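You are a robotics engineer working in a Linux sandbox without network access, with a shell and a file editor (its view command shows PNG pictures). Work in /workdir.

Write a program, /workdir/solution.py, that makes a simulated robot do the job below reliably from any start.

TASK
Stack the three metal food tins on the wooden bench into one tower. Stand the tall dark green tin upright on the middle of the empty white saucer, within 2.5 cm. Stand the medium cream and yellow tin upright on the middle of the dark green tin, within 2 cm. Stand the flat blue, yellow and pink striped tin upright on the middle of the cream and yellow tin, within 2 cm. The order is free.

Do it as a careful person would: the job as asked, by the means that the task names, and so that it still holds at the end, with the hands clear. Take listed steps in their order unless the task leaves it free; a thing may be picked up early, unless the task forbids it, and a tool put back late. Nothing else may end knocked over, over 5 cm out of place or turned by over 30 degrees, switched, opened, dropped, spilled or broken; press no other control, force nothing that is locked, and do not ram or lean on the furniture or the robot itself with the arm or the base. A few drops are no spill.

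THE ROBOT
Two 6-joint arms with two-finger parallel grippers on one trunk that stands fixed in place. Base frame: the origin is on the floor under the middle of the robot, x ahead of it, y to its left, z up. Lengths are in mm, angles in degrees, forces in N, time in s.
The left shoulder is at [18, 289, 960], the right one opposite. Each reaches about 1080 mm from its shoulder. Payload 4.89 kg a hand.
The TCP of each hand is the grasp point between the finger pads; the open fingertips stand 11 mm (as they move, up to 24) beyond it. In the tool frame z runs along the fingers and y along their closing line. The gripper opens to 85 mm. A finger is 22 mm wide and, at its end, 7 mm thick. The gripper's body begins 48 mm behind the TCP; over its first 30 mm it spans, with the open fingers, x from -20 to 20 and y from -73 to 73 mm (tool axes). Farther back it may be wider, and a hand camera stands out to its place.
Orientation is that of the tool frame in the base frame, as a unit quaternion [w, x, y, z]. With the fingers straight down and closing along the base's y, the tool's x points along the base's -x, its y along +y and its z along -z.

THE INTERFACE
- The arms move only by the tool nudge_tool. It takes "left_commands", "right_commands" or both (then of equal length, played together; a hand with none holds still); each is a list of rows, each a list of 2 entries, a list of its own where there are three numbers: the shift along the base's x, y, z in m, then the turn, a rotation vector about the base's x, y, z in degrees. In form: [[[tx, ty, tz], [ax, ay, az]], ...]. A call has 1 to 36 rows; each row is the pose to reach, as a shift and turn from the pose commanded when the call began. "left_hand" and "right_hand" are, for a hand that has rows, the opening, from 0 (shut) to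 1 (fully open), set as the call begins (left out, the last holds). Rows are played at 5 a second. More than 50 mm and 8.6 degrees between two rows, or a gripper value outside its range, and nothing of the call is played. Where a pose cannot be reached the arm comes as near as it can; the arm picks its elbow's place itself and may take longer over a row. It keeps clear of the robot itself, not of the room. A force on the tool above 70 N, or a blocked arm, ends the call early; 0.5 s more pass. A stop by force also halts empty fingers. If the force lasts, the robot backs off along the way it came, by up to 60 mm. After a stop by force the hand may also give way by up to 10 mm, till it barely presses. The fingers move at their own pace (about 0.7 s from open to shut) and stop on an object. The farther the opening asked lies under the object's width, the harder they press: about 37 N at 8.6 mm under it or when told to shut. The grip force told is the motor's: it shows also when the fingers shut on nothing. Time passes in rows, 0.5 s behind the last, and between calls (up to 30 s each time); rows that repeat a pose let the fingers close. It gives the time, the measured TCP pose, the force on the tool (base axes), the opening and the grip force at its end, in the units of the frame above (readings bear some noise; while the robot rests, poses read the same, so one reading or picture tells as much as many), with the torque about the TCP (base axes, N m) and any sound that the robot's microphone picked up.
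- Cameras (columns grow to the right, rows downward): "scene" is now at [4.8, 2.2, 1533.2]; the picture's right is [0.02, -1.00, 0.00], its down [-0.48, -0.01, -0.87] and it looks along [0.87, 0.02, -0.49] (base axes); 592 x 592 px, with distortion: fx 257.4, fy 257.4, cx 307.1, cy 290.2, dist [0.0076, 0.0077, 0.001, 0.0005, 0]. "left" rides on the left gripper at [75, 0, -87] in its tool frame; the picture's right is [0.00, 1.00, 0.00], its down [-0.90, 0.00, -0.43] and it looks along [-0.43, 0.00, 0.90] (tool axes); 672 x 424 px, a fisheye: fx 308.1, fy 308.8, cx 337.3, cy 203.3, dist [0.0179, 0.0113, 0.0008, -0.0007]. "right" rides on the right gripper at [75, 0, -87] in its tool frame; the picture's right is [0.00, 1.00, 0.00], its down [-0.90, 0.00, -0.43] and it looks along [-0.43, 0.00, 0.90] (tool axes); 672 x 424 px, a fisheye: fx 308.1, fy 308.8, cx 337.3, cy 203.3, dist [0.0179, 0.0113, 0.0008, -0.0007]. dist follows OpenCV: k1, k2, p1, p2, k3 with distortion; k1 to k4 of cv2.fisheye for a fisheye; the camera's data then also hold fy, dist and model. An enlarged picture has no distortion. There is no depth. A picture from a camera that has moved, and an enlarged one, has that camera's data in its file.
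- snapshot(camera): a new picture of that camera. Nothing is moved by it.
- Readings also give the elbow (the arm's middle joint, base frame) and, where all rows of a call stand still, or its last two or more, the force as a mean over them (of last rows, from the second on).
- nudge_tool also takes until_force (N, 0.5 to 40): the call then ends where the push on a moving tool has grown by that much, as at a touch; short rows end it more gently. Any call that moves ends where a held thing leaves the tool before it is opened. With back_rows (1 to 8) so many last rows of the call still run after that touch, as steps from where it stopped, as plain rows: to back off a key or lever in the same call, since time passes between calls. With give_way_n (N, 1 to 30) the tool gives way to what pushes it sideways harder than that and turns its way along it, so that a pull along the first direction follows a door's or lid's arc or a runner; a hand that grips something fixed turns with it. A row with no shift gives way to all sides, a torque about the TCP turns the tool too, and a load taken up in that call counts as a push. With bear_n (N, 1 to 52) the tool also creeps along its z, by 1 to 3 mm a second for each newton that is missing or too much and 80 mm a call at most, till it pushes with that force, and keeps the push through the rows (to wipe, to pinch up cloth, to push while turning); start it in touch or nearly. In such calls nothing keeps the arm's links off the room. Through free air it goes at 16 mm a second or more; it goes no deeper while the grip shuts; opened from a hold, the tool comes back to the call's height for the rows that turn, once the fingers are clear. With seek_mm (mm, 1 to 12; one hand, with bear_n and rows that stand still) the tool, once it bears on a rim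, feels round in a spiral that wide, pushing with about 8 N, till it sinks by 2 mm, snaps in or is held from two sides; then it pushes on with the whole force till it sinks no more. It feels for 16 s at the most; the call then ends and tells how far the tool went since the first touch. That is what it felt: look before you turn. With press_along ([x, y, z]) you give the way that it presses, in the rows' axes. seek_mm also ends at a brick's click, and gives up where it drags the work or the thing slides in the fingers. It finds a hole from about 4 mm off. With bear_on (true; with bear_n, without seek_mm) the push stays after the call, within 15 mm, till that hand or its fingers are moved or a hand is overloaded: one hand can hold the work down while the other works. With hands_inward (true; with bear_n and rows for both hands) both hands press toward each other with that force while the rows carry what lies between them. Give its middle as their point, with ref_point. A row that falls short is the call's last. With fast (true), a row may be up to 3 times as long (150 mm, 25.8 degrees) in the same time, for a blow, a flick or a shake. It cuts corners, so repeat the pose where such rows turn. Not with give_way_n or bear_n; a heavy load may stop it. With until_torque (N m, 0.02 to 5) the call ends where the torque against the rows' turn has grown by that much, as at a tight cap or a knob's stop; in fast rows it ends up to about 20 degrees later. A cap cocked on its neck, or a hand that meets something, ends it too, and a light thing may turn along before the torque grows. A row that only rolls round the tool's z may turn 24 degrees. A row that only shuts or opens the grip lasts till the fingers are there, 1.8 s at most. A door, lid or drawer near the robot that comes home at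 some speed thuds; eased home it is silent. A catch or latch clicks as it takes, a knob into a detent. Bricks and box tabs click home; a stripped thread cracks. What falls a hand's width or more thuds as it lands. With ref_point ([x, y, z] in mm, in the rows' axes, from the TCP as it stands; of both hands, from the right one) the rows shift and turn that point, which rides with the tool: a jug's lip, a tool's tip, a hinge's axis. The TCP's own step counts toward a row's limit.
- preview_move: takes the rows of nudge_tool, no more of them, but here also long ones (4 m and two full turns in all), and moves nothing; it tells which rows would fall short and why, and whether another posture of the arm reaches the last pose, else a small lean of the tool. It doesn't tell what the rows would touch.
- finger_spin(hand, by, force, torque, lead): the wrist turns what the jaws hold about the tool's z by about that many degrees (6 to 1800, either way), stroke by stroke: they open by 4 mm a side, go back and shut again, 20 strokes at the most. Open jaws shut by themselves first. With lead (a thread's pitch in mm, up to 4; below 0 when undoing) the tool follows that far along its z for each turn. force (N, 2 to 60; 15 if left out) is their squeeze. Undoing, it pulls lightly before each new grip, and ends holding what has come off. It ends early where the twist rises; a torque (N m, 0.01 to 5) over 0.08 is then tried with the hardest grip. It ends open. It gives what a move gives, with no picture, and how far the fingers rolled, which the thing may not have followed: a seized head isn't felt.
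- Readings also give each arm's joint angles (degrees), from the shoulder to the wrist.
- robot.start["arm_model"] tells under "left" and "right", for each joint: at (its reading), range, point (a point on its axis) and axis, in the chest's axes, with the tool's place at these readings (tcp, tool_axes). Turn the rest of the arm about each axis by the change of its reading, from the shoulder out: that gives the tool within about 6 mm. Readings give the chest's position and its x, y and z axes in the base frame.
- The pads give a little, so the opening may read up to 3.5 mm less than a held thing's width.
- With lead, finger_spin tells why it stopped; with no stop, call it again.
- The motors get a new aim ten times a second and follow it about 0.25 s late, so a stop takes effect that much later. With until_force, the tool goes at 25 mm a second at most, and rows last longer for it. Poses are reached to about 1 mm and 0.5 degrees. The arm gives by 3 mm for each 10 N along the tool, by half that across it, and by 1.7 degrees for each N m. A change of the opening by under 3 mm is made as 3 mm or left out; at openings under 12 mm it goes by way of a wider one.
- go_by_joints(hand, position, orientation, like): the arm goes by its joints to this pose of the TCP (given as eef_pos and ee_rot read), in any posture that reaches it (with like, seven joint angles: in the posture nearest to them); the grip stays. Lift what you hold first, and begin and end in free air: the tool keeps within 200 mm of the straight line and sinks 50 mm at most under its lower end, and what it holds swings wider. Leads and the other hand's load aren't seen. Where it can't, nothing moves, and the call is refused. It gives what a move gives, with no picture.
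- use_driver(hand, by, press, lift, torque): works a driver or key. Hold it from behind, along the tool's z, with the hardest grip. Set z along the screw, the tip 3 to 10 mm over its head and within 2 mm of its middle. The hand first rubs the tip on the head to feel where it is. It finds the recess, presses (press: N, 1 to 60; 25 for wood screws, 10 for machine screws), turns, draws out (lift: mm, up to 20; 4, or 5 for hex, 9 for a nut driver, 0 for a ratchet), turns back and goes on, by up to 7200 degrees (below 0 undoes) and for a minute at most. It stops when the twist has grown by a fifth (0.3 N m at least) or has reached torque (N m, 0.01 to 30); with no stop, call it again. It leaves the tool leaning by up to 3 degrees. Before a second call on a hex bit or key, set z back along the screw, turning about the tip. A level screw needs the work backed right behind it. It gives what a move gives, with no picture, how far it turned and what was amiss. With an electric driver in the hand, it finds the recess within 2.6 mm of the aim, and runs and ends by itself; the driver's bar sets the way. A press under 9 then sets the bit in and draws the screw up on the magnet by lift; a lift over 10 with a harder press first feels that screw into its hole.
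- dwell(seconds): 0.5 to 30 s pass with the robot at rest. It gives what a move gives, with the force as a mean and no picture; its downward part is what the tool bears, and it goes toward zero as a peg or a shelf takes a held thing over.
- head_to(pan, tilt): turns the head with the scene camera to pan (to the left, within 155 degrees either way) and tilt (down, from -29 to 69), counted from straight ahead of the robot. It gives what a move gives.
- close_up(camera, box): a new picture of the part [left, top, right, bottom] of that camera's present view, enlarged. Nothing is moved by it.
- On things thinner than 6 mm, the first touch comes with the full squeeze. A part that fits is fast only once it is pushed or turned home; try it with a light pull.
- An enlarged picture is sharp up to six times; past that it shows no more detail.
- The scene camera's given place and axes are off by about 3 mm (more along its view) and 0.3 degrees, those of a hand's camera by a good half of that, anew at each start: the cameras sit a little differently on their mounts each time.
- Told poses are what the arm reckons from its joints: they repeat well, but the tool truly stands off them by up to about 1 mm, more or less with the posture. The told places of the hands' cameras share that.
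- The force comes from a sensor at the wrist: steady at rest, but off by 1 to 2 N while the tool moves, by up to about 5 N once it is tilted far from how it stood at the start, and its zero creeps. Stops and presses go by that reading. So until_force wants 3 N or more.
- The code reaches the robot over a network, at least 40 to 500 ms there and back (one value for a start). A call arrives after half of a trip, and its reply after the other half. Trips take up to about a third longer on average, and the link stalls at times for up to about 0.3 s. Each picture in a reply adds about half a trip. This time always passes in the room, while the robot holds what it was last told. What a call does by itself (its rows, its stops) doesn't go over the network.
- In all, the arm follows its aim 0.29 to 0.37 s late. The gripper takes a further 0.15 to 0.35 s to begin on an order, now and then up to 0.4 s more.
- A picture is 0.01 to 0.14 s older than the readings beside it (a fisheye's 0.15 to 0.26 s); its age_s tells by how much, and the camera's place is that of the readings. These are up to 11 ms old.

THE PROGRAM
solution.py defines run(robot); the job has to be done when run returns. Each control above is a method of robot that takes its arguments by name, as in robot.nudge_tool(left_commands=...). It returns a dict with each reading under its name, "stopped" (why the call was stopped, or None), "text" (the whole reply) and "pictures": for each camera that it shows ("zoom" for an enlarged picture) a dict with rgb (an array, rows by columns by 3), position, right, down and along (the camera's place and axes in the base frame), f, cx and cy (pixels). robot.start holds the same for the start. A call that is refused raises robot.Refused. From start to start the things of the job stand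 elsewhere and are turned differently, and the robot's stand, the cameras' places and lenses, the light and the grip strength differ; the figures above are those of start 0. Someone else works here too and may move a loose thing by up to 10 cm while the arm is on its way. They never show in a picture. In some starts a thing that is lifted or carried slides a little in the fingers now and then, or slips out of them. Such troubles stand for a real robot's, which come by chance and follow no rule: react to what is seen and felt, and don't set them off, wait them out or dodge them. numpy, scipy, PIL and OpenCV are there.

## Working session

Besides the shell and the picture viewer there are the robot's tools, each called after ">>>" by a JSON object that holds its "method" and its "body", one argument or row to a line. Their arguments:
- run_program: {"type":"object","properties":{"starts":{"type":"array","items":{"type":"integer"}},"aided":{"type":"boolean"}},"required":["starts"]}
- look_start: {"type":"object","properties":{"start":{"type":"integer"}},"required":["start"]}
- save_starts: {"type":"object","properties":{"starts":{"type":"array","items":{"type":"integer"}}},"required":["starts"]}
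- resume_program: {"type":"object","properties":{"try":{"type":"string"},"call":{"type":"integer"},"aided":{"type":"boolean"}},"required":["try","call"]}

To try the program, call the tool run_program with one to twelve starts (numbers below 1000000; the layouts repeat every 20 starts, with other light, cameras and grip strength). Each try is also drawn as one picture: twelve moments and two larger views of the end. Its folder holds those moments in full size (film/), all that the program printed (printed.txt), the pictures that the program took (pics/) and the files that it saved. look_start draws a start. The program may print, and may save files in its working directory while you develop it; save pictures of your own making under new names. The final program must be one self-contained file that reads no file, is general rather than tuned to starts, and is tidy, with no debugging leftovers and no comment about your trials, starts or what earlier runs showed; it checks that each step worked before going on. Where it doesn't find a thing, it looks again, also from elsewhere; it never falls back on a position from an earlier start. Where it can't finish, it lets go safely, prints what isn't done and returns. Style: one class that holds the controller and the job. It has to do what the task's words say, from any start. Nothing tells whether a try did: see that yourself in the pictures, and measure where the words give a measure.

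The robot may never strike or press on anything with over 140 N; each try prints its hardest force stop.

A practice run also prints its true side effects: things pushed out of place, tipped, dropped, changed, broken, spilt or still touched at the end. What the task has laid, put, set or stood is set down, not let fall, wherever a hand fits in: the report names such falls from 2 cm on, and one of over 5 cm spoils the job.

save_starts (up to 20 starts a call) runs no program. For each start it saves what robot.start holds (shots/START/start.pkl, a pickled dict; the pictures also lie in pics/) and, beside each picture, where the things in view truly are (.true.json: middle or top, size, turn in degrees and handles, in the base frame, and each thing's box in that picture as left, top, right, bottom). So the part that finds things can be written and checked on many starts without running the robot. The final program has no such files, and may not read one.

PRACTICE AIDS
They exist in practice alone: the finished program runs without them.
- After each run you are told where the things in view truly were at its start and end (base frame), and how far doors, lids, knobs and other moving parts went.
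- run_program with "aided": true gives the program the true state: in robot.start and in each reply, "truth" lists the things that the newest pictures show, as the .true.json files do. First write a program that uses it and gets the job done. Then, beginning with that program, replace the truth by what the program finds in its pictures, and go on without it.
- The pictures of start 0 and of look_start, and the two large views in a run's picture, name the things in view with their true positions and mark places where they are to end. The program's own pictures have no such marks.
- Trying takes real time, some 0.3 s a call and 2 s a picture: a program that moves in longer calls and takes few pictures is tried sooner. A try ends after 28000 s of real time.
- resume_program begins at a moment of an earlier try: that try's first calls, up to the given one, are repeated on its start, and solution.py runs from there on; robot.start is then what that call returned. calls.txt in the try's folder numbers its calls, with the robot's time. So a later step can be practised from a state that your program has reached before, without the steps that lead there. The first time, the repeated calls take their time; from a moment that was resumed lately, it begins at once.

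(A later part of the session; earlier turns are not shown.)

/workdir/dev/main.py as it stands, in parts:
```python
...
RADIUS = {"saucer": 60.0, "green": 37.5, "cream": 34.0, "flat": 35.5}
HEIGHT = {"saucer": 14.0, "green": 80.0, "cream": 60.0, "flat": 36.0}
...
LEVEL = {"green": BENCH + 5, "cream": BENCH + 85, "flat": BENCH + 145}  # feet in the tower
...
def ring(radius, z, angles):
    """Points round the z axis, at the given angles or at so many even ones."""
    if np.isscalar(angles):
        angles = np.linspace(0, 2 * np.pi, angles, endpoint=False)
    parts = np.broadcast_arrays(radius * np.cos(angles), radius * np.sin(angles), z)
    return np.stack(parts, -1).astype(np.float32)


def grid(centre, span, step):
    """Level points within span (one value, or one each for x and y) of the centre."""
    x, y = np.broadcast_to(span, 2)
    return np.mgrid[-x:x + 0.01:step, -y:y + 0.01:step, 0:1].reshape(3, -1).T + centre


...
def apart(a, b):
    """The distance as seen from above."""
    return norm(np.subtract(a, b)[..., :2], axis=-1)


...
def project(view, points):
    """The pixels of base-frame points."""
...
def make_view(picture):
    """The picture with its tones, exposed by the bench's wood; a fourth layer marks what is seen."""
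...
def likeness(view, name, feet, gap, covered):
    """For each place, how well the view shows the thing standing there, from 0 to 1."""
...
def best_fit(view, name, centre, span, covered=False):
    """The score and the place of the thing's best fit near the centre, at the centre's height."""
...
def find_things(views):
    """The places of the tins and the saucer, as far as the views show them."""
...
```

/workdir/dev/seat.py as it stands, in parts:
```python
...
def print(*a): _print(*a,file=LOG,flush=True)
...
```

```bash
cd /workdir; wc -l dev/main.py; cat dev/main.py
```

```text
594 dev/main.py
"""Stack the three food tins on the saucer: green, then cream, then the flat one.

The head camera finds the things by fitting models of them to its pictures, and
checks the tower after every step. The camera of the working hand aims each grasp
and each set-down. Lengths are in mm in the base frame, and the place of a thing is
the middle of its foot.
"""
from itertools import product

import cv2
import numpy as np
from numpy.linalg import norm
from scipy.spatial.transform import Rotation

UP = np.array([0.0, 0.0, 1.0])

# The bench and the things of the job.
BENCH = 880.0
RADIUS = {"saucer": 60.0, "green": 37.5, "cream": 34.0, "flat": 35.5}
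HEIGHT = {"saucer": 14.0, "green": 80.0, "cream": 60.0, "flat": 36.0}
TITLE = {"saucer": "saucer", "green": "green tin", "cream": "cream tin", "flat": "striped tin"}
SUPPORT = {"green": "saucer", "cream": "green", "flat": "cream"}
LEVEL = {"green": BENCH + 5, "cream": BENCH + 85, "flat": BENCH + 145}  # feet in the tower
OFF_CENTRE = {"green": 15.0, "cream": 12.0, "flat": 12.0}  # the most that is accepted
GRIP_HEIGHT = {"green": 58.0, "cream": 38.0, "flat": 23.0}  # of the TCP over the foot

# The colours of the labels, by height over the foot.
CREAM, GREEN, BROWN = (190, 172, 120), (44, 60, 30), (108, 59, 20)
YELLOW, PINK, BLUE = (158, 121, 35), (142, 97, 59), (51, 44, 38)
LABEL = {
    "green": {7: CREAM, 13: GREEN, 16: GREEN, 41: GREEN, 58: GREEN, 64: CREAM, 73: CREAM},
    "cream": {11: CREAM, 28: CREAM, 43: CREAM, 48: BROWN, 54: BROWN},
    "flat": {12: PINK, 18: YELLOW, 22: YELLOW, 29: BLUE},
}

# The robot. The outline of an open hand is in tool axes: fingers, knuckles, body, camera.
SIDE = {"left": 1, "right": -1}
HAND_OUTLINE = np.array(
    [(x * dx, y * dy, z)
     for x, y, z in ((11, 52, 17), (13, 65, -25), (20, 73, -45), (40, 40, -78))
     for dx in (-1, 0, 1) for dy in (-1, 1)]
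    + [(x, y, -65) for x in (55, 100) for y in (-25, 0, 25)], float)
TOUCH = 7.0  # N
BESIDE = 110.0  # how far beside its support a carried tin waits while the hand looks
ROUNDS = 20


def ring(radius, z, angles):
    """Points round the z axis, at the given angles or at so many even ones."""
    if np.isscalar(angles):
        angles = np.linspace(0, 2 * np.pi, angles, endpoint=False)
    parts = np.broadcast_arrays(radius * np.cos(angles), radius * np.sin(angles), z)
    return np.stack(parts, -1).astype(np.float32)


def grid(centre, span, step):
    """Level points within span (one value, or one each for x and y) of the centre."""
    x, y = np.broadcast_to(span, 2)
    return np.mgrid[-x:x + 0.01:step, -y:y + 0.01:step, 0:1].reshape(3, -1).T + centre


def at_height(point, z):
    return np.array([point[0], point[1], z], float)


def apart(a, b):
    """The distance as seen from above."""
    return norm(np.subtract(a, b)[..., :2], axis=-1)


def orientation(yaw, lean):
    """Fingers down, the wrist leaning back to the camera's side, then turned about the vertical."""
    return Rotation.from_euler("yz", [180 - lean, yaw], degrees=True)


def from_arm_base(hand, point):
    return np.subtract(point, [60, 420 * SIDE[hand], 960])


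def spare_reach(hand, point, rotation):
    """How far the arm is from full stretch with its TCP in this pose."""
    along = rotation.apply(UP)
    wrist = from_arm_base(hand, point) - 242 * along
    outward = norm(wrist[:2])
    lean = np.arctan2(along[:2] @ wrist[:2] / outward, -along[2])
    in_plane = np.sqrt(max(outward ** 2 - 133 ** 2, 0))
    return 817 - np.hypot(in_plane - 100 * np.cos(lean), wrist[2] - 100 * np.sin(lean))


def project(view, points):
    """The pixels of base-frame points."""
    axes = np.float32([view["right"], view["down"], view["along"]])
    x, y, z = np.moveaxis((points - np.float32(view["position"])) @ axes.T, -1, 0)
    if view.get("model") == "fisheye":
        off_axis = np.hypot(x, y) + 1e-6
        angle = np.arctan2(off_axis, z)
        scale = angle * np.polyval([*view["dist"][::-1], 1], angle ** 2) / off_axis
    else:
        scale = 1 / np.maximum(z, 1)
    u = view["cx"] + view["f"] * x * scale
    v = view["cy"] + view.get("fy", view["f"]) * y * scale
    return np.stack([u, v], -1).astype(np.float32)


def tones(rgb):
    """Brightness, redness and yellowness, scaled so that 1 is a plain difference."""
    r, g, b = np.moveaxis(np.log(np.asarray(rgb, np.float32) + 10), -1, 0)
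    return np.stack([g / 0.6, (r - g) / 0.16, (g - b) / 0.26], -1)


def make_view(picture):
    """The picture with its tones, exposed by the bench's wood; a fourth layer marks what is seen."""
    rgb = cv2.GaussianBlur(picture["rgb"].astype(np.float32), (0, 0), 0.8)
    pixels = rgb[::4, ::4].reshape(-1, 3)
    r, g, b = pixels.T
    warm = (r > g) & (g > 1.2 * b) & (g > 0.6 * r)
    pixels = pixels[warm] if warm.any() else pixels
    wood = np.median(pixels[pixels[:, 1] >= np.percentile(pixels[:, 1], 40)], axis=0)
    gain = 130 / max(float(wood[1]), 1)
    layers = np.dstack([tones(rgb * gain), np.ones(rgb.shape[:2], np.float32)])
    return dict(picture, layers=layers, wood=tones(wood * gain))


def without(view, things):
    """The view with the pixels of these things marked as unseen."""
    layers = view["layers"].copy()
    for name, foot in things.items():
        points = np.concatenate([ring(RADIUS[name] + 1, z, 32) for z in (0, HEIGHT[name])])
        hull = cv2.convexHull(np.round(project(view, points + foot)).astype(np.int32))
        cv2.fillConvexPoly(layers, hull, (0, 0, 0, 0))
    return dict(view, layers=layers)


def sample(view, points):
    """The tones at a table of points, and which of them are seen."""
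    values = cv2.remap(view["layers"], project(view, points), None, cv2.INTER_LINEAR)
    return values[..., :3], values[..., 3] > 0.99


def clutter(views, points):
    """For each row of points on the bench, the share that shows something other than wood."""
    seen, bare = False, False
    for view in views:
        tone, here = sample(view, points)
        bright, red, yellow = np.moveaxis(tone - view["wood"], -1, 0)
        shade = np.maximum(-bright, 0)
        wood = ((-2.2 < bright) & (bright < 0.6) & (-0.45 < red) & (red < 0.6 + 0.5 * shade)
                & (np.abs(yellow) < 0.45 + 0.15 * shade))
        seen, bare = seen | here, bare | (here & wood)
    return (seen & ~bare).mean(axis=1)


def contrast(a, b):
    square = ((a - b) ** 2).sum(-1)
    return square / (square + 0.6)


def top_cues(view, name, feet, gap):
    """A pale disc with a sharp rim. Each cue is a weight, its matches and which are seen."""
    radius, height = RADIUS[name], HEIGHT[name]
    brightness, trim = (8.7, 3.5) if name == "saucer" else (8.0, 0.0)

    def paleness(tone):
        excess = np.maximum((tone - [brightness, 0.3, 0.55]) * [-1, 1, 1], 0)
        return np.exp(-0.5 * (excess ** 2).sum(-1))

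    disc = np.concatenate([ring(0.35 * radius, height, 6), ring(0.75 * radius, height, 12)])
    top, top_seen = sample(view, feet + disc)
    inner, inner_seen = sample(view, feet + ring(radius - trim - gap, height, 36))
    outer, outer_seen = sample(view, feet + ring(radius + gap, height, 36))
    step = np.clip(1.5 * (paleness(inner) - paleness(outer)), 0, 1)
    return [(1, paleness(top), top_seen),
            (1, step, inner_seen & outer_seen),
            (1, contrast(inner, outer), inner_seen & outer_seen)]


def wall_cues(view, name, feet, gap):
    """A tin's label and outline. They count for less the steeper the camera looks down."""
    radius = RADIUS[name] - 1
    dx, dy, dz = np.moveaxis(np.float32(view["position"]) - feet, -1, 0)
    distance = np.maximum(np.hypot(dx, dy), radius)
    facing, half = np.arctan2(dy, dx), np.arccos(radius / distance)
    weight = np.clip(np.mean((distance - radius) / dz), 0.1, 1)
    fan = facing + half * np.linspace(-0.7, 0.7, 7)

    heights, colours = zip(*LABEL[name].items())
    bands = ring(radius - 0.5, np.repeat(heights, 7), np.tile(fan, len(heights)))
    label, label_seen = sample(view, feet + bands)
    misfit = ((label - np.repeat(tones(colours), 7, axis=0)) ** 2).sum(-1)

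    angles = np.hstack([facing + half * np.repeat([-1, 1], 5), fan])
    heights = np.r_[np.tile(np.linspace(0.1, 0.9, 5) * HEIGHT[name], 2), np.zeros(7)]
    inner, inner_seen = sample(view, feet + ring(radius - gap, heights, angles))
    outer, outer_seen = sample(view, feet + ring(radius + gap, heights, angles))
    return [(2 * weight, np.exp(-0.5 * misfit), label_seen),
            (weight, contrast(inner, outer), inner_seen & outer_seen)]


def likeness(view, name, feet, gap, covered):
    """For each place, how well the view shows the thing standing there, from 0 to 1."""
    feet = np.float32(feet)[:, None]
    cues = [] if covered else top_cues(view, name, feet, gap)
    cues += wall_cues(view, name, feet, gap) if name in LABEL else []
    logs = [np.log(((match * seen).mean(1) + 0.02) / (seen.mean(1) + 0.1))
            for _, match, seen in cues]
    return np.exp(np.average(logs, axis=0, weights=[cue[0] for cue in cues]))


def best_fit(view, name, centre, span, covered=False):
    """The score and the place of the thing's best fit near the centre, at the centre's height."""
    feet = grid(centre, span, 5)
    scores = likeness(view, name, feet, 3.5, covered)
    fits = []
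    for _ in range(3):
        foot = feet[scores.argmax()]
        scores[apart(feet, foot) < 20] = 0
        for reach, step, gap in ((6, 1.5, 2.0), (1.5, 0.5, 1.5)):
            near = grid(foot, reach, step)
            fine = likeness(view, name, near, gap, covered)
            foot = near[fine.argmax()]
        fits.append((fine.max(), foot))
    return max(fits, key=lambda fit: fit[0])


def find_things(views):
    """The places of the tins and the saucer, as far as the views show them."""
    def search(name, levels, views):
        fits = [(*best_fit(view, name, at_height(view["aim"], z), (220, 310)), view)
                for view in views for z in levels]
        return max(fits, key=lambda fit: fit[0])

    def search_near(name, centre, covered):
        return max((best_fit(view, name, centre, 25, covered) for view in views),
                   key=lambda fit: fit[0])

    things = {}
    fits = {tin: search(tin, [BENCH] if tin == "green" else [BENCH, LEVEL[tin]], views)
            for tin in SUPPORT}
    for tin, (score, foot, view) in sorted(fits.items(), key=lambda item: -item[1][0]):
        lid = foot + HEIGHT[tin] * UP + ring(0.5 * RADIUS[tin], 0, 12)[None]
        unclaimed = sample(without(view, things), lid)[1].mean() > 0.4
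        if score > 0.5 and unclaimed:
            things[tin] = foot
    for upper in ("flat", "cream"):
        lower = SUPPORT[upper]
        if upper in things and things[upper][2] > BENCH:
            things.pop(lower, None)
            score, foot = search_near(lower, at_height(things[upper], LEVEL[lower]), True)
            if score > 0.4:
                things[lower] = foot
    score, foot, _ = search("saucer", [BENCH], [without(view, things) for view in views])
    if score > 0.65:
        things["saucer"] = foot
        if "green" in things and things["green"][2] == BENCH and apart(things["green"], foot) < 35:
            things["green"] = search_near("green", at_height(things["green"], LEVEL["green"]), False)[1]
    return things


class TinStacker:
    """Looks, moves one tin, and looks again, until the tower stands.

    A step that goes wrong raises RuntimeError; the hand then lets go safely, and the
    next round starts from what is seen.
    """

    def __init__(self, robot):
        self.robot = robot
        self.state = robot.start
        self.head = None  # the head camera's data
        self.things = {}  # the places last seen
        self.views = []  # the views that showed them
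        self.held = None  # hand, tin and the place it was taken from
        self.blocked_yaws = []  # of grasps that met something next to the tin
        self.rim_touches = 0  # grasps that met the tin's own rim

    def run(self):
        self.state = self.robot.head_to(pan=0, tilt=42)
        self.head = self.robot.snapshot(camera="scene")["pictures"]["scene"]
        misses = 0
        for rounds_left in range(ROUNDS, -1, -1):
            try:
                self.clear_hands()
                self.survey()
                undone = [tin for tin in SUPPORT if not self.is_stacked(tin)]
                if not undone or not rounds_left:
                    break
                if {undone[0], SUPPORT[undone[0]]} <= self.things.keys():
                    self.work_on(undone)
                elif (misses := misses + 1) == 3:
                    break
            except (RuntimeError, self.robot.Refused) as trouble:
                print(f"Trying again: {trouble}.")
        self.report()

    def report(self):
        for tin, support in SUPPORT.items():
            if self.is_stacked(tin):
                offset = apart(self.things[tin], self.things[support])
                print(f"The {TITLE[tin]} stands on the {TITLE[support]}, {offset:.0f} mm off its middle.")
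            else:
                lost = "".join(f" The {TITLE[name]} was not found."
                               for name in (tin, support) if name not in self.things)
                print(f"Not done: the {TITLE[tin]} on the middle of the {TITLE[support]}.{lost}")

    # Seeing

    def zoom(self, aim, half_width):
        """The head camera's enlarged view round a point."""
        u, v = project(self.head, aim)
        half = self.head["f"] * half_width / ((aim - self.head["position"]) @ self.head["along"])
        rows, columns = self.head["rgb"].shape[:2]
        box = np.clip([u - half, v - half, u + half, v + half], 0, [columns, rows] * 2)
        reply = self.robot.close_up(camera="scene", box=[int(edge) for edge in box])
        return dict(make_view(reply["pictures"]["zoom"]), aim=aim)

    def hand_view(self, hand):
        picture = self.robot.snapshot(camera=hand)["pictures"][hand]
        return dict(make_view(picture), aim=self.pose(hand)[0] + [80, 0, 0])

    def survey(self):
        """Find all things with the head camera; if one is missing, with the hands' cameras too."""
        views = [self.zoom(np.array([720, y, BENCH + 50]), 310) for y in (-470, 0, 470)]
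        things = find_things(views)
        if len(things) < len(RADIUS):
            for hand, side in SIDE.items():
                for y in (550, 330, 110):
                    self.move(hand, [640, y * side, BENCH + 280])
                    views.append(self.hand_view(hand))
                self.park(hand)
            things = {**find_things(views), **things}
        self.things = things
        self.views = [without(view, things) for view in views]

    def carried(self):
        """The held tin and its place, if there is one."""
        if not self.held:
            return {}
        hand, tin, _ = self.held
        return {tin: self.pose(hand)[0] - GRIP_HEIGHT[tin] * UP}

    def look(self, hand, name, expected, tolerance):
        """The thing's place by the hand's camera, or None if it isn't where it is expected."""
        view = without(self.hand_view(hand), self.carried())
        score, foot = best_fit(view, name, expected, tolerance + 15)
        return foot if score > 0.38 and apart(foot, expected) < tolerance else None

    def glance(self, name):
        """The thing's place by the head camera, near where it was last seen, or None."""
        view = without(self.zoom(self.things[name] + 30 * UP, 220), self.carried())
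        score, foot = best_fit(view, name, self.things[name], 120)
        return foot if score > 0.53 else None

    def is_stacked(self, tin):
        foot, under = self.things.get(tin), self.things.get(SUPPORT[tin])
        return (foot is not None and under is not None and foot[2] == LEVEL[tin]
                and apart(foot, under) <= OFF_CENTRE[tin])

    # Planning

    def clear_height(self, but=None):
        """A height that passes over the tins and over the crockery on the bench."""
        tops = [foot[2] + HEIGHT[name] for name, foot in self.things.items() if name != but]
        return max([BENCH + 80, *tops]) + 38

    def crowding(self, tin, rotation):
        """How near the open hand comes to other things when it takes the tin this way."""
        foot = self.things[tin]
        points = foot + GRIP_HEIGHT[tin] * UP + rotation.apply(HAND_OUTLINE)
        cost = 0
        for name, other in self.things.items():
            low = points[points[:, 2] < other[2] + HEIGHT[name] + 8]
            if name != tin and len(low):
                cost += max(0, 20 + RADIUS[name] - apart(low, other).min())
        # The head camera sees the tin, so unknown things can only stand beside or behind it.
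        ground = points[points[:, 0] > foot[0] - 25] * [1, 1, 0] + BENCH * UP
        return cost + 15 * clutter(self.views, (ground[:, None] + ring(8, 0, 6)).reshape(1, -1, 3))[0]

    def plan(self, tin, goal):
        """The hand, lean, taking yaw and setting yaw for a move to the goal, or None."""
        foot = self.things[tin]
        high = max(self.clear_height(tin) + GRIP_HEIGHT[tin], goal[2] + HEIGHT[tin] + 45)
        options = []
        for hand, lean in product(SIDE, (0, 15, 30)):
            x, y, _ = from_arm_base(hand, goal)
            set_yaw = 0.7 * np.degrees(np.arctan2(y, x)) if lean else 0.0
            at_goal = min(
                spare_reach(hand, at_height(goal, high), orientation(set_yaw, lean)),
                spare_reach(hand, at_height(self.beside(hand, foot, goal), high), orientation(0, lean)))
            for yaw in range(-90, 91, 15):
                rotation = orientation(yaw, lean)
                spare = min(at_goal, spare_reach(hand, at_height(foot, high), rotation))
                if spare > 22:
                    blocked = sum(abs(yaw - other) < 40 for other in self.blocked_yaws)
                    cost = (self.crowding(tin, rotation) + 10 * blocked
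                            + abs(yaw) / 25 + lean ** 2 / 75 - spare / 200)
                    options.append((cost, hand, lean, yaw, set_yaw))
        return min(options)[1:] if options else None

    @staticmethod
    def beside(hand, source, goal):
        """The point next to the goal, on the side that the tin comes from."""
        side = np.sign(source[1] - goal[1]) if abs(source[1] - goal[1]) > BESIDE else SIDE[hand]
        return goal + [0, side * BESIDE, 0]

    def free_spots(self, tin, near):
        """Bare places on the bench with room for the tin and the hand, the nearest first."""
        front = min(foot[0] for foot in self.things.values())
        spots = grid([front + 50, 0, BENCH], (50, 600), 25)
        area = np.concatenate([ring(radius, 0, 16) for radius in (15, 40, 65)])
        area = area[area[:, 0] > -30]
        spots = spots[clutter(self.views, spots[:, None] + area) < 0.05]
        for name, foot in self.things.items():
            if name != tin:
                spots = spots[apart(spots, foot) > RADIUS[name] + 100]
        return spots[np.argsort(apart(spots, near))]

    # Moving

    def pose(self, hand):
        w, x, y, z = self.state[f"{hand}_ee_rot"]
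        return np.array(self.state[f"{hand}_eef_pos"], float), Rotation.from_quat([x, y, z, w])

    def grips(self, hand, tin):
        return abs(self.state[f"{hand}_width"] - (2 * RADIUS[tin] - 3)) < 5

    def play(self, hand, rows, **options):
        """Play rows and make sure that a held tin is still held. Returns why they were stopped."""
        self.state = self.robot.nudge_tool(**{f"{hand}_commands": rows}, **options)
        stopped = self.state["stopped"]
        if self.held and ("held thing" in (stopped or "") or not self.grips(*self.held[:2])):
            tin, self.held = self.held[1], None
            raise RuntimeError(f"the {TITLE[tin]} slipped out of the fingers")
        return stopped

    def line(self, hand, target, rotation, step):
        """The rows of a straight move."""
        position, facing = self.pose(hand)
        shift = target - position
        turn = np.zeros(3) if rotation is None else (rotation * facing.inv()).as_rotvec(degrees=True)
        count = int(np.clip(np.ceil(max(norm(shift) / step, norm(turn) / 7)), 1, 35))
        return [[(shift * part / 1000).tolist(), (turn * part).tolist()]
                for part in [*np.arange(1, count + 1) / count, 1.0]]

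    def move(self, hand, target, rotation=None):
        """A straight move through free air."""
        stopped = self.play(hand, self.line(hand, target, rotation, 22 if self.held else 40))
        if stopped or norm(self.pose(hand)[0] - target) > 8:
            raise RuntimeError(f"the {hand} hand did not get to its place ({stopped or 'too far'})")

    def feel(self, hand, target):
        """A slow straight move that ends at a touch. Returns whether there was one."""
        return bool(self.play(hand, self.line(hand, target, None, 4), until_force=TOUCH))

    def set_fingers(self, hand, opening):
        self.play(hand, [[[0, 0, 0], [0, 0, 0]]] * 4, **{f"{hand}_hand": opening})

    def rise(self, hand, z):
        position = self.pose(hand)[0]
        if position[2] < z - 2:
            self.play(hand, self.line(hand, at_height(position, z), None, 20))

    def park(self, hand):
        place = np.array([380, 520 * SIDE[hand], BENCH + 320])
        if norm(self.pose(hand)[0] - place) > 10:
            self.rise(hand, self.clear_height() + 10)
            self.move(hand, place, orientation(0, 0))

    def clear_hands(self):
        """Put down what is still held, and take both hands out of the head camera's view."""
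        if self.held:
            self.put_back()
        for hand in SIDE:
            if self.state[f"{hand}_width"] < 82:
                self.set_fingers(hand, 1)
            self.park(hand)

    # The job

    def work_on(self, undone):
        """Stack the lowest tin that is wrong, or first make that possible by way of the bench."""
        tin = undone[0]
        above = [other for other, foot in self.things.items()
                 if other in LEVEL and LEVEL[tin] < LEVEL[other] == foot[2]]
        near = self.things[SUPPORT[tin]]
        plan = None if above else self.plan(tin, at_height(near, LEVEL[tin]))
        if plan:
            self.stack(tin, *plan)
            return
        tin = max(above, key=LEVEL.get, default=tin)
        for spot in self.free_spots(tin, near):
            if plan := self.plan(tin, spot):
                hand, lean, take_yaw, set_yaw = plan
                self.take(hand, tin, take_yaw, lean)
                self.carry(hand, tin, spot, orientation(set_yaw, lean))
                self.set_down(hand, tin, spot)
                return
        raise RuntimeError(f"the {TITLE[tin]} is out of reach")

    def stack(self, tin, hand, lean, take_yaw, set_yaw):
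        """Take the tin, sight its support from beside it, and set the tin on it."""
        support, source = SUPPORT[tin], self.things[tin]
        self.take(hand, tin, take_yaw, lean)
        earlier = None
        for _ in range(4):
            expected = self.things[support]
            self.carry(hand, tin, self.beside(hand, source, expected), orientation(0, lean))
            seen = self.look(hand, support, expected, 30)
            if seen is not None:
                self.carry(hand, tin, seen, orientation(set_yaw, lean))
            now = self.glance(support)
            if now is not None:
                self.things[support] = now
            if seen is not None and (apart(now, expected) < 6 if now is not None
                                     else earlier is not None and apart(seen, earlier) < 4):
                self.set_down(hand, tin, at_height(seen, LEVEL[tin]))
                return
            earlier = seen
        raise RuntimeError(f"the {TITLE[support]} was not seen where it should be")

    def take(self, hand, tin, yaw, lean):
        """Centre the hand over the tin until its camera confirms it, then grip and lift."""
        foot, rotation = self.things[tin], orientation(yaw, lean)
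        lid = foot[2] + HEIGHT[tin]
        self.move(hand, at_height(foot, max(lid + 90, self.clear_height() + 10)), rotation)
        for looks in range(6):
            seen = self.look(hand, tin, foot, 12 if looks else 30)
            if seen is None:
                raise RuntimeError(f"the {TITLE[tin]} is no longer where it was")
            error, foot = apart(seen, foot), seen
            if looks >= 2 and error < 1.5:
                break
            if self.feel(hand, at_height(foot, lid + 30)):
                self.blocked_yaws.append(yaw)
                raise RuntimeError(f"the hand met something near the {TITLE[tin]}")
        else:
            raise RuntimeError(f"the {TITLE[tin]} does not stand still")

        aside = rotation.apply([0, (0, 4, -4)[self.rim_touches % 3], 0])
        if self.feel(hand, foot + aside + GRIP_HEIGHT[tin] * UP):
            if abs(self.pose(hand)[0][2] - 12 - lid) < 8:
                self.rim_touches += 1
            else:
                self.blocked_yaws.append(yaw)
            raise RuntimeError(f"the fingers met something on their way round the {TITLE[tin]}")
        self.set_fingers(hand, 0)
        if not self.grips(hand, tin) or self.look(hand, tin, foot, 12) is None:
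            raise RuntimeError(f"the {TITLE[tin]} is not well between the fingers")
        self.held = hand, tin, foot
        self.blocked_yaws, self.rim_touches = [], 0
        self.move(hand, at_height(foot + aside, self.clear_height(tin) + GRIP_HEIGHT[tin]))

    def carry(self, hand, tin, goal, rotation):
        """Bring the held tin over the goal, first drawing it forward from among the crockery."""
        target = at_height(goal, self.clear_height(tin) + GRIP_HEIGHT[tin])
        position = self.pose(hand)[0]
        if position[0] > target[0] + 40:
            self.move(hand, np.array([target[0], position[1], target[2]]))
        self.move(hand, target, rotation)

    def set_down(self, hand, tin, foot):
        """Lower the tin until it is borne at the right height, and only then let go."""
        target = foot + GRIP_HEIGHT[tin] * UP
        touched = self.feel(hand, target - 9 * UP)
        # A tin that has slid in the fingers arrives early, by the depth of the grip at most.
        if not touched or self.pose(hand)[0][2] - target[2] > HEIGHT[tin] - GRIP_HEIGHT[tin] + 8:
            raise RuntimeError(f"the {TITLE[tin]} did not come to rest at the right height")
        if foot[2] == LEVEL[tin] and SUPPORT[tin] == "saucer":
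            # The saucer's well is a close fit: small turns under a light push settle the tin in it.
            turns = [[[0, 0, 0], [0, 0, 8 * float(np.sin(i * np.pi / 3))]] for i in range(1, 25)]
            self.play(hand, turns, bear_n=7, give_way_n=1, press_along=[0, 0, -1])
        self.held = None
        self.things[tin] = foot
        self.set_fingers(hand, 1)

    def put_back(self):
        """Stand the held tin on the bench: where it came from, or else on a free spot."""
        hand, tin, source = self.held
        spots = [source] if source[2] == BENCH else []
        spots += [spot for spot in self.free_spots(tin, source) if apart(spot, source) > 80][:12:4]
        for spot in spots:
            try:
                self.rise(hand, self.clear_height(tin) + GRIP_HEIGHT[tin])
                self.carry(hand, tin, spot, None)
                self.set_down(hand, tin, spot)
            except RuntimeError as trouble:
                print(f"Putting back: {trouble}.")
            if not self.held:
                return
        self.feel(hand, at_height(self.pose(hand)[0], BENCH + GRIP_HEIGHT[tin] - 9))
        self.held = None


def run(robot):
    TinStacker(robot).run()
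```

```bash
cd /workdir; cat dev/logsuffix.py; cat dev/ev3.py; cat dev/data.py; ls runs | tail -30
```

```text
_LOG = open('log.txt', 'w')
def _log(*a): print(*a, file=_LOG, flush=True)
_fits = []
_best_fit = best_fit
def best_fit(view, name, centre, span, covered=False):
    r = _best_fit(view, name, centre, span, covered); _fits.append((name, covered, r[0], r[1])); return r
class Logged(TinStacker):
    def play(self, hand, rows, **o):
        held = self.held; p0 = self.pose(hand)[0]
        try: return super().play(hand, rows, **o)
        finally:
            s = self.state; p = self.pose(hand)[0]
            _log(f"{s['t']:6.1f} play {hand} n={len(rows)} {p.round(1).tolist()} err {norm(p0+np.array(rows[-1][0])*1000-p):.1f} w {s[hand+'_width']} f {s[hand+'_force']} {list(o)} {held[1] if held else ''} {(s['stopped'] or '')[:75]} {s.get('heard') or ''}")
            if held and not self.held: _log('SLIP', held[1], (p - held[2] - GRIP_HEIGHT[held[1]] * UP).round().tolist())
    def survey(self):
        _fits.clear(); super().survey(); out = []
        for k in RADIUS:
            F = [f for f in _fits if f[0] == k]; t = self.things.get(k)
            good = [f for f in F if t is not None and norm(f[3] - t) < 1e-6]; bad = [f[2] for f in F if t is None or norm(f[3] - t) > 30]
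            _log('SURVEY', k, 'covered' if good and good[0][1] else 'open', f"{max([g[2] for g in good], default=0):.2f} {max(bad, default=0):.2f}", None if t is None else t.tolist())
    def look(self, hand, name, expected, tol):
        r = super().look(hand, name, expected, tol); f = _fits[-1]
        _log('LOOK', name, 'beside' if self.held else 'grip' if self.state[hand+'_width'] < 80 else 'tol%d' % tol, f"{f[2]:.2f} {apart(f[3], expected):.1f}", r is not None); return r
    def glance(self, name):
        r = super().glance(name); f = _fits[-1]
        _log('GLANCE', name, 'x', f"{f[2]:.2f} {apart(f[3], self.things[name]):.1f}", r is not None); return r
    def take(self, hand, tin, yaw, lean):
        _log('TAKE', hand, tin, yaw, lean, round(float(self.crowding(tin, orientation(yaw, lean))), 1)); super().take(hand, tin, yaw, lean)
    def set_down(self, hand, tin, foot):
        _log('SET', tin, foot.tolist()); super().set_down(hand, tin, foot)
def run(robot):
    Logged(robot).run()
import sys; sys.path.insert(0,'..')
from data import *; import solution as S; import glob,time
from multiprocessing import Pool
cv2.setNumThreads(1)
runs=sorted(glob.glob('../runs/003_*')+glob.glob('../runs/005_*'))
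def one(d):
    L=load_run(d); out=[]
    idx=[i for i,x in enumerate(L) if x['tag']=='survey']
    for j in range(0,len(idx),3):
        X=[L[i] for i in idx[j:j+3]]; T={}
        for x in X: T.update(x['truth'])
        t=time.time()
        F=S.find_things([dict(S.make_view(x['pic']),aim=np.array([720,y,900])) for x,y in zip(X,(430,0,-430))])
        out.append(d[-12:]+' %.1fs '%(time.time()-t)+' '.join(f"{k}:{(F[k]-T[k]['centre']+[0,0,S.HEIGHT[k]/2]).round().astype(int).tolist() if k in F and k in T else ('FALSE' if k in F else 'MISS' if k in T else '-')}" for k in S.RADIUS))
    return out
if __name__=='__main__':
    for o in Pool(2).map(one,runs): print('\n'.join(o))
import json,glob,numpy as np,cv2,os
NAMES={'tin of red peppers':'green','tin of sweetcorn':'cream','tin of tuna':'flat','saucer':'saucer'}
def load_run(d,images=True):
    meta=json.load(open(d+'/meta.json'))
    fs=[f for f in sorted(glob.glob(d+'/pics/*.png'),key=lambda f:int(os.path.basename(f).split('_')[0])) if not os.path.basename(f).startswith('000_')]
    assert len(fs)==len(meta),(d,len(fs),len(meta))
    out=[]
    for f,m in zip(fs,meta):
        p=json.load(open(f[:-4]+'.json'))
        for k in('position','right','down','along','dist'):
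            if k in p: p[k]=np.array(p[k])
        if images: p['rgb']=cv2.imread(f)[...,::-1].copy()
        out.append(dict(pic=p,file=f,tag=m['tag'],state=m['state'],truth={NAMES[t['name']]:t for t in m.get('truth') or [] if t['name'] in NAMES},all=m.get('truth')))
    return out
def sheet(ims,cols,path,w=None,labels=None):
    w=w or max(i.shape[1] for i in ims); ims=[cv2.resize(i,(w,int(i.shape[0]*w/i.shape[1])),interpolation=cv2.INTER_AREA) for i in ims]
    h=max(i.shape[0] for i in ims); rows=-(-len(ims)//cols)
    o=np.zeros((h*rows,w*cols,3),np.uint8)
    for k,i in enumerate(ims):
        i=np.ascontiguousarray(i)
        if labels: cv2.putText(i,str(labels[k]),(3,14),0,.45,(0,0,0),3); cv2.putText(i,str(labels[k]),(3,14),0,.45,(0,255,255),1)
        o[h*(k//cols):h*(k//cols)+i.shape[0],w*(k%cols):w*(k%cols)+w]=i
    cv2.imwrite(path,o[...,::-1],[cv2.IMWRITE_JPEG_QUALITY,90])
006_start4
007_start11
008_start11
009_start100
009_start103
009_start105
010_start121
010_start122
010_start124
010_start126
010_start127
010_start128
010_start129
010_start130
010_start131
010_start132
010_start133
010_start134
011_start135
011_start136
011_start137
011_start138
011_start139
011_start140
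011_start141
011_start142
011_start143
011_start144
011_start145
011_start146
```

```bash
cd /workdir; ls runs/011_start138/pics | grep png | sed -n 1,80p | tr '\n' ' '; echo; grep -n SURVEY runs/011_start138/log.txt | head -40; cat runs/011_start138/printed.txt; cat runs/011_start138/pics/062_zoom.json
```

```text
000_left.png 000_right.png 000_scene.png 002_scene.png 006_zoom.png 007_zoom.png 008_zoom.png 011_right.png 013_right.png 016_right.png 020_right.png 024_right.png 026_zoom.png 035_zoom.png 036_zoom.png 037_zoom.png 040_left.png 042_left.png 045_left.png 049_left.png 052_left.png 055_zoom.png 062_zoom.png 063_zoom.png 064_zoom.png 067_left.png 069_left.png 072_left.png 076_left.png 085_zoom.png 086_zoom.png 087_zoom.png 090_left.png 092_left.png 094_left.png 098_left.png 101_left.png 104_zoom.png 110_zoom.png 111_zoom.png 112_zoom.png 114_left.png 117_left.png 119_left.png 122_left.png 131_zoom.png 132_zoom.png 133_zoom.png 136_left.png 138_left.png 140_left.png 144_left.png 147_left.png 149_zoom.png 155_zoom.png 156_zoom.png 157_zoom.png 159_left.png 162_left.png 164_left.png 167_left.png 175_zoom.png 176_zoom.png 177_zoom.png 180_left.png 182_left.png 184_left.png 187_left.png 191_left.png 193_zoom.png 198_zoom.png 199_zoom.png 200_zoom.png 203_left.png 205_left.png 207_left.png 210_left.png 218_zoom.png 219_zoom.png 220_zoom.png 
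3:SURVEY saucer open 0.88 0.25 [667.0, 151.5, 880.0]
4:SURVEY green open 0.73 0.33 [633.5, -272.0, 880.0]
5:SURVEY cream open 0.76 0.52 [629.0, -53.0, 880.0]
6:SURVEY flat open 0.66 0.36 [622.5, 290.5, 880.0]
28:SURVEY saucer open 0.80 0.23 [662.5, 150.0, 880.0]
29:SURVEY green open 0.63 0.23 [666.5, 151.5, 885.0]
30:SURVEY cream open 0.78 0.51 [629.0, -53.0, 880.0]
31:SURVEY flat open 0.66 0.36 [622.0, 290.5, 880.0]
52:SURVEY saucer open 0.66 0.22 [664.0, 149.0, 880.0]
53:SURVEY green covered 0.55 0.48 [652.5, 126.5, 885.0]
54:SURVEY cream open 0.72 0.55 [666.0, 149.5, 965.0]
55:SURVEY flat open 0.66 0.36 [622.0, 290.0, 880.0]
73:SURVEY saucer open 0.80 0.22 [662.5, 150.0, 880.0]
74:SURVEY green open 0.63 0.23 [666.5, 151.5, 885.0]
75:SURVEY cream open 0.79 0.51 [673.5, -24.5, 880.0]
76:SURVEY flat open 0.66 0.36 [622.0, 290.0, 880.0]
97:SURVEY saucer open 0.66 0.22 [664.0, 149.0, 880.0]
98:SURVEY green covered 0.56 0.49 [652.5, 126.5, 885.0]
99:SURVEY cream open 0.72 0.55 [666.5, 150.0, 965.0]
100:SURVEY flat open 0.66 0.36 [622.0, 290.0, 880.0]
118:SURVEY saucer open 0.80 0.22 [662.5, 150.0, 880.0]
119:SURVEY green open 0.63 0.23 [666.5, 151.5, 885.0]
120:SURVEY cream open 0.78 0.51 [673.5, -24.5, 880.0]
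121:SURVEY flat open 0.66 0.36 [622.0, 290.0, 880.0]
142:SURVEY saucer open 0.66 0.22 [664.5, 149.0, 880.0]
143:SURVEY green covered 0.56 0.49 [652.5, 126.5, 885.0]
144:SURVEY cream open 0.71 0.54 [666.0, 149.5, 965.0]
145:SURVEY flat open 0.66 0.36 [622.0, 290.0, 880.0]
163:SURVEY saucer open 0.80 0.22 [662.5, 150.0, 880.0]
164:SURVEY green open 0.63 0.23 [666.5, 151.5, 885.0]
165:SURVEY cream open 0.78 0.51 [673.5, -25.0, 880.0]
166:SURVEY flat open 0.66 0.36 [622.0, 290.0, 880.0]
187:SURVEY saucer open 0.66 0.23 [664.0, 149.0, 880.0]
188:SURVEY green covered 0.56 0.49 [652.5, 126.5, 885.0]
189:SURVEY cream open 0.72 0.54 [666.0, 150.0, 965.0]
190:SURVEY flat open 0.66 0.36 [622.0, 290.0, 880.0]
208:SURVEY saucer open 0.80 0.22 [662.5, 150.5, 880.0]
209:SURVEY green open 0.63 0.23 [666.5, 151.5, 885.0]
210:SURVEY cream open 0.78 0.51 [673.0, -24.5, 880.0]
211:SURVEY flat open 0.66 0.36 [622.0, 290.0, 880.0]
Not done: the green tin on the middle of the saucer.
Not done: the cream tin on the middle of the green tin.
Not done: the striped tin on the middle of the cream tin.
{"position": [-2.4, -0.1, 1513.4], "right": [-0.0014, -1.0, 0.0], "down": [-0.6692, 0.0009, -0.7431], "along": [0.7431, -0.001, -0.6692], "f": 883.7, "cx": -145.2, "cy": 345.2, "age_s": 0.047}
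```

```bash
cd /workdir/dev; cat > insp.py <<'E'
import sys; sys.path.insert(0,'.')
import main as S, json, cv2, numpy as np
def load(f):
    p=json.load(open(f[:-4]+'.json'))
    for k in('position','right','down','along','dist'):
        if k in p: p[k]=np.array(p[k])
    p['rgb']=cv2.imread(f)[...,::-1].copy(); return p
if __name__=='__main__':
    ims=[]
    for n,y in zip((62,63,64),(-470,0,470)):
        p=load(f'../runs/011_start138/pics/0{n}_zoom.png'); v=S.make_view(p)
        s,f=S.best_fit(v,'green',np.array([666,149.5,885.]),25,True)
        print(n,p['rgb'].shape,s,f, S.likeness(v,'green',np.array([[666,151,885.]]),1.5,True))
        im=p['rgb'].copy()
        for z in (0,80):
            for u in S.project(v,S.ring(37.5,z,40)+f): cv2.circle(im,(int(u[0]),int(u[1])),1,(255,0,0),-1)
        ims.append(im)
    h=max(i.shape[0] for i in ims)
    cv2.imwrite('/tmp/a.png',np.hstack([np.pad(i,((0,h-i.shape[0]),(0,0),(0,0))) for i in ims])[...,::-1])
E
python3 insp.py
```

```text
62 (592, 592, 3) 0.19999999552965161 [633.5 137.  885. ] [0.2]
63 (592, 592, 3) 0.5369103073473983 [666.  151.5 885. ] [0.53429752]
64 (592, 592, 3) 0.5543119647246251 [652.5 126.5 885. ] [0.49491503]
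```

View /tmp/a.png

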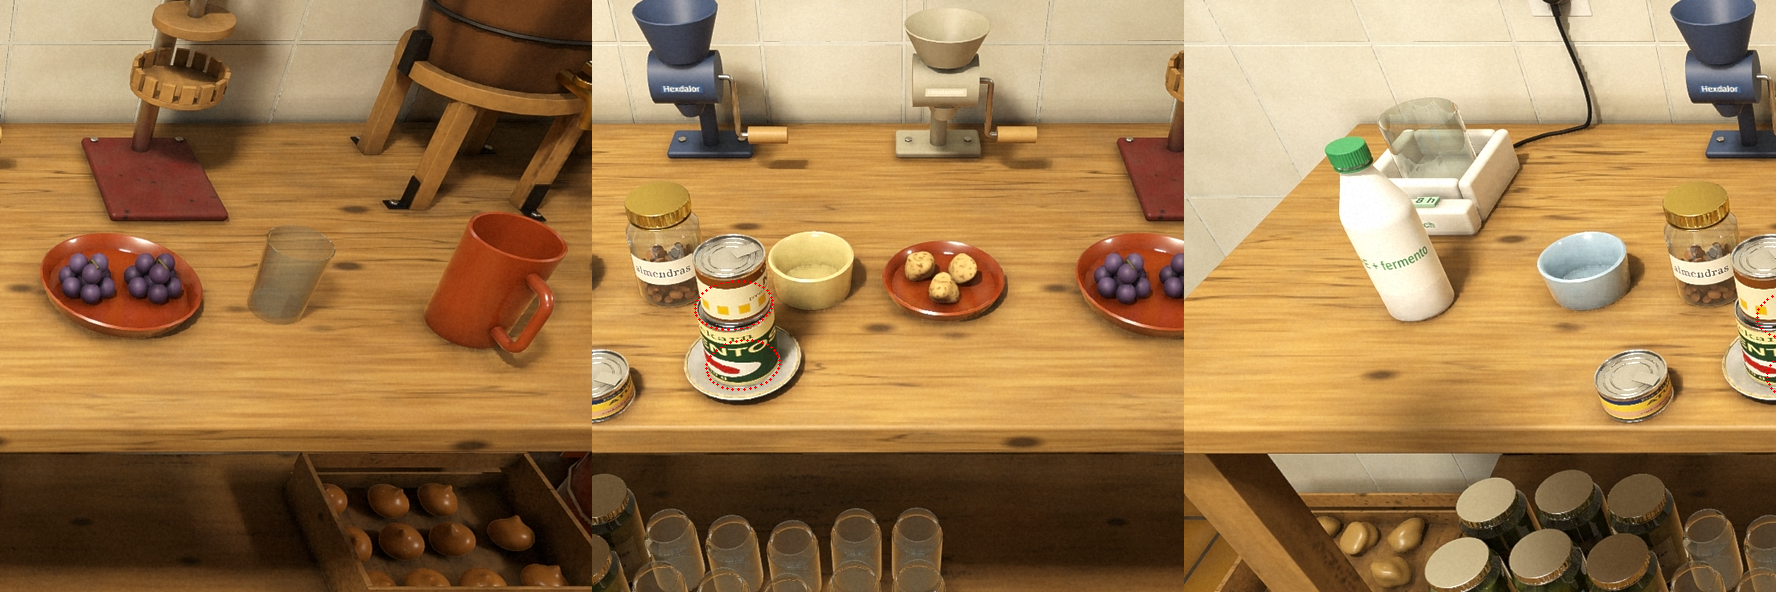

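```bash
cd /workdir/dev; python3 - <<'E'
s=open('main.py').read()
s=s.replace('''def at_height(point, z):''','''def outline(name):
    """Points just round the foot and the top of a thing."""
    return np.concatenate([ring(RADIUS[name] + 1, z, 24) for z in (0, HEIGHT[name])])


def at_height(point, z):''')
s=s.replace('''        points = np.concatenate([ring(RADIUS[name] + 1, z, 32) for z in (0, HEIGHT[name])])
        hull = cv2.convexHull(np.round(project(view, points + foot)).astype(np.int32))
''','''        hull = cv2.convexHull(np.round(project(view, foot + outline(name))).astype(np.int32))
''')
s=s.replace('''    return np.exp(np.average(logs, axis=0, weights=[cue[0] for cue in cues]))
''','''    pixels = project(view, feet + outline(name)[::3])
    in_frame = ((pixels >= 0) & (pixels < view["rgb"].shape[1::-1])).all(-1).mean(1)
    return in_frame * np.exp(np.average(logs, axis=0, weights=[cue[0] for cue in cues]))
''')
open('main.py','w').write(s)
E
cat > ev4.py <<'E'
"""all recorded surveys of clean runs: result, score, best rival"""
import sys,glob,os,time,re
import main as S, numpy as np, cv2
from insp import load
from multiprocessing import Pool
cv2.setNumThreads(1)
def surveys(d):
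    fs=sorted(glob.glob(d+'/pics/*_zoom.png'),key=lambda f:int(os.path.basename(f).split('_')[0])); n=[int(os.path.basename(f).split('_')[0]) for f in fs]
    i=0; out=[]
    while i+2<len(fs):
        if n[i+2]==n[i]+2: out.append(fs[i:i+3]); i+=3
        else: i+=1
    return out
def one(d):
    out=[]
    for fs in surveys(d)[:7]:
        V=[dict(S.make_view(load(f)),aim=np.array([720,y,930.])) for f,y in zip(fs,(-470,0,470))]
        fits=[]; bf=S.best_fit
        def rec(view,name,centre,span,covered=False):
            r=bf(view,name,centre,span,covered); fits.append((name,covered,r[0],r[1],view)); return r
        S.best_fit=rec
        try: T=S.find_things(V)
        finally: S.best_fit=bf
        for k in S.RADIUS:
            t=T.get(k); F=[f for f in fits if f[0]==k]
            if t is None: out.append((d,fs[0][-12:-9],k,'MISS',0,max([f[2] for f in F],default=0),None,0)); continue
            g=max([f for f in F if np.linalg.norm(f[3]-t)<1e-6],key=lambda f:f[2])
            rival=max([f[2] for f in F if np.linalg.norm(f[3]-t)>30],default=0)
            if g[1]:
                G=S.grid(t,30,1.5); G=G[S.apart(G,t)>8]; rival=max(S.likeness(v,k,G,1.5,True).max() for v in V)
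            up={'saucer':'green','green':'cream','cream':'flat'}.get(k)
            cov=up in T and T[up][2]==S.LEVEL[up]
            out.append((d,fs[0][-12:-9],k,'covered' if cov else 'open',g[2],rival,t,S.apart(t,T[up]) if cov else 0))
    return out
if __name__=='__main__':
    runs=sorted(sum([glob.glob('../runs/%s*'%p) for p in sys.argv[1:]],[]))
    R=sum(Pool(2).map(one,runs),[])
    for k in S.RADIUS:
        for kind in('open','covered','MISS'):
            X=[r for r in R if r[2]==k and r[3]==kind]
            if not X: continue
            sc=np.array([r[4] for r in X]); rv=np.array([r[5] for r in X]); off=np.array([r[7] for r in X])
            print(k,kind,len(X),'score min %.2f med %.2f | rival max %.2f | margin min %.2f | off max %.1f'%(sc.min(),np.median(sc),rv.max(),(sc-rv).min(),off.max()))
            for r in sorted(X,key=lambda r:r[4]-r[5])[:3]: print('     ',r[0][-12:],r[1],'%.2f %.2f'%r[4:6],r[6])
E
time python3 ev4.py 009 010 011
```

```text
saucer open 35 score min 0.82 med 0.89 | rival max 0.55 | margin min 0.29 | off max 0.0
      010_start132 006 0.82 0.53 [700.5 106.  880. ]
      010_start131 006 0.83 0.52 [692.   43.5 880. ]
      011_start139 006 0.87 0.54 [635.   98.5 880. ]
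saucer covered 91 score min 0.77 med 0.81 | rival max 0.55 | margin min 0.23 | off max 7.0
      009_start103 063 0.77 0.54 [667. 157. 880.]
      009_start103 089 0.77 0.54 [666.5 156.  880. ]
      009_start103 035 0.78 0.54 [667.5 157.  880. ]
green open 67 score min 0.57 med 0.69 | rival max 0.36 | margin min 0.24 | off max 0.0
      010_start127 035 0.57 0.33 [666.5 122.5 885. ]
      011_start142 055 0.61 0.35 [641.  -28.5 885. ]
      009_start100 035 0.63 0.35 [743.   23.5 885. ]
green covered 59 score min 0.49 med 0.58 | rival max 0.51 | margin min 0.04 | off max 6.8
      010_start127 088 0.49 0.44 [665.5 122.5 885. ]
      010_start127 062 0.50 0.44 [666.  122.5 885. ]
      009_start105 080 0.57 0.48 [657.5 178.5 885. ]
cream open 101 score min 0.64 med 0.73 | rival max 0.59 | margin min 0.09 | off max 0.0
      011_start146 080 0.65 0.56 [640.   51.5 965. ]
      011_start142 025 0.75 0.59 [ 620. -155.  880.]
      011_start139 006 0.71 0.55 [611.  -47.5 880. ]
cream covered 25 score min 0.57 med 0.69 | rival max 0.50 | margin min 0.11 | off max 6.1
      011_start139 107 0.61 0.50 [632.5  99.  965. ]
      010_start131 100 0.57 0.45 [688.5  46.5 965. ]
      010_start129 107 0.61 0.50 [710.5 133.  965. ]
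flat open 126 score min 0.59 med 0.66 | rival max 0.47 | margin min 0.15 | off max 0.0
      011_start146 106 0.59 0.45 [ 647.5   47.5 1025. ]
      010_start133 049 0.61 0.44 [743. 131. 880.]
      010_start133 006 0.60 0.42 [743. 131. 880.]
real	3m40.530s
user	5m42.754s
sys	0m7.433s
```

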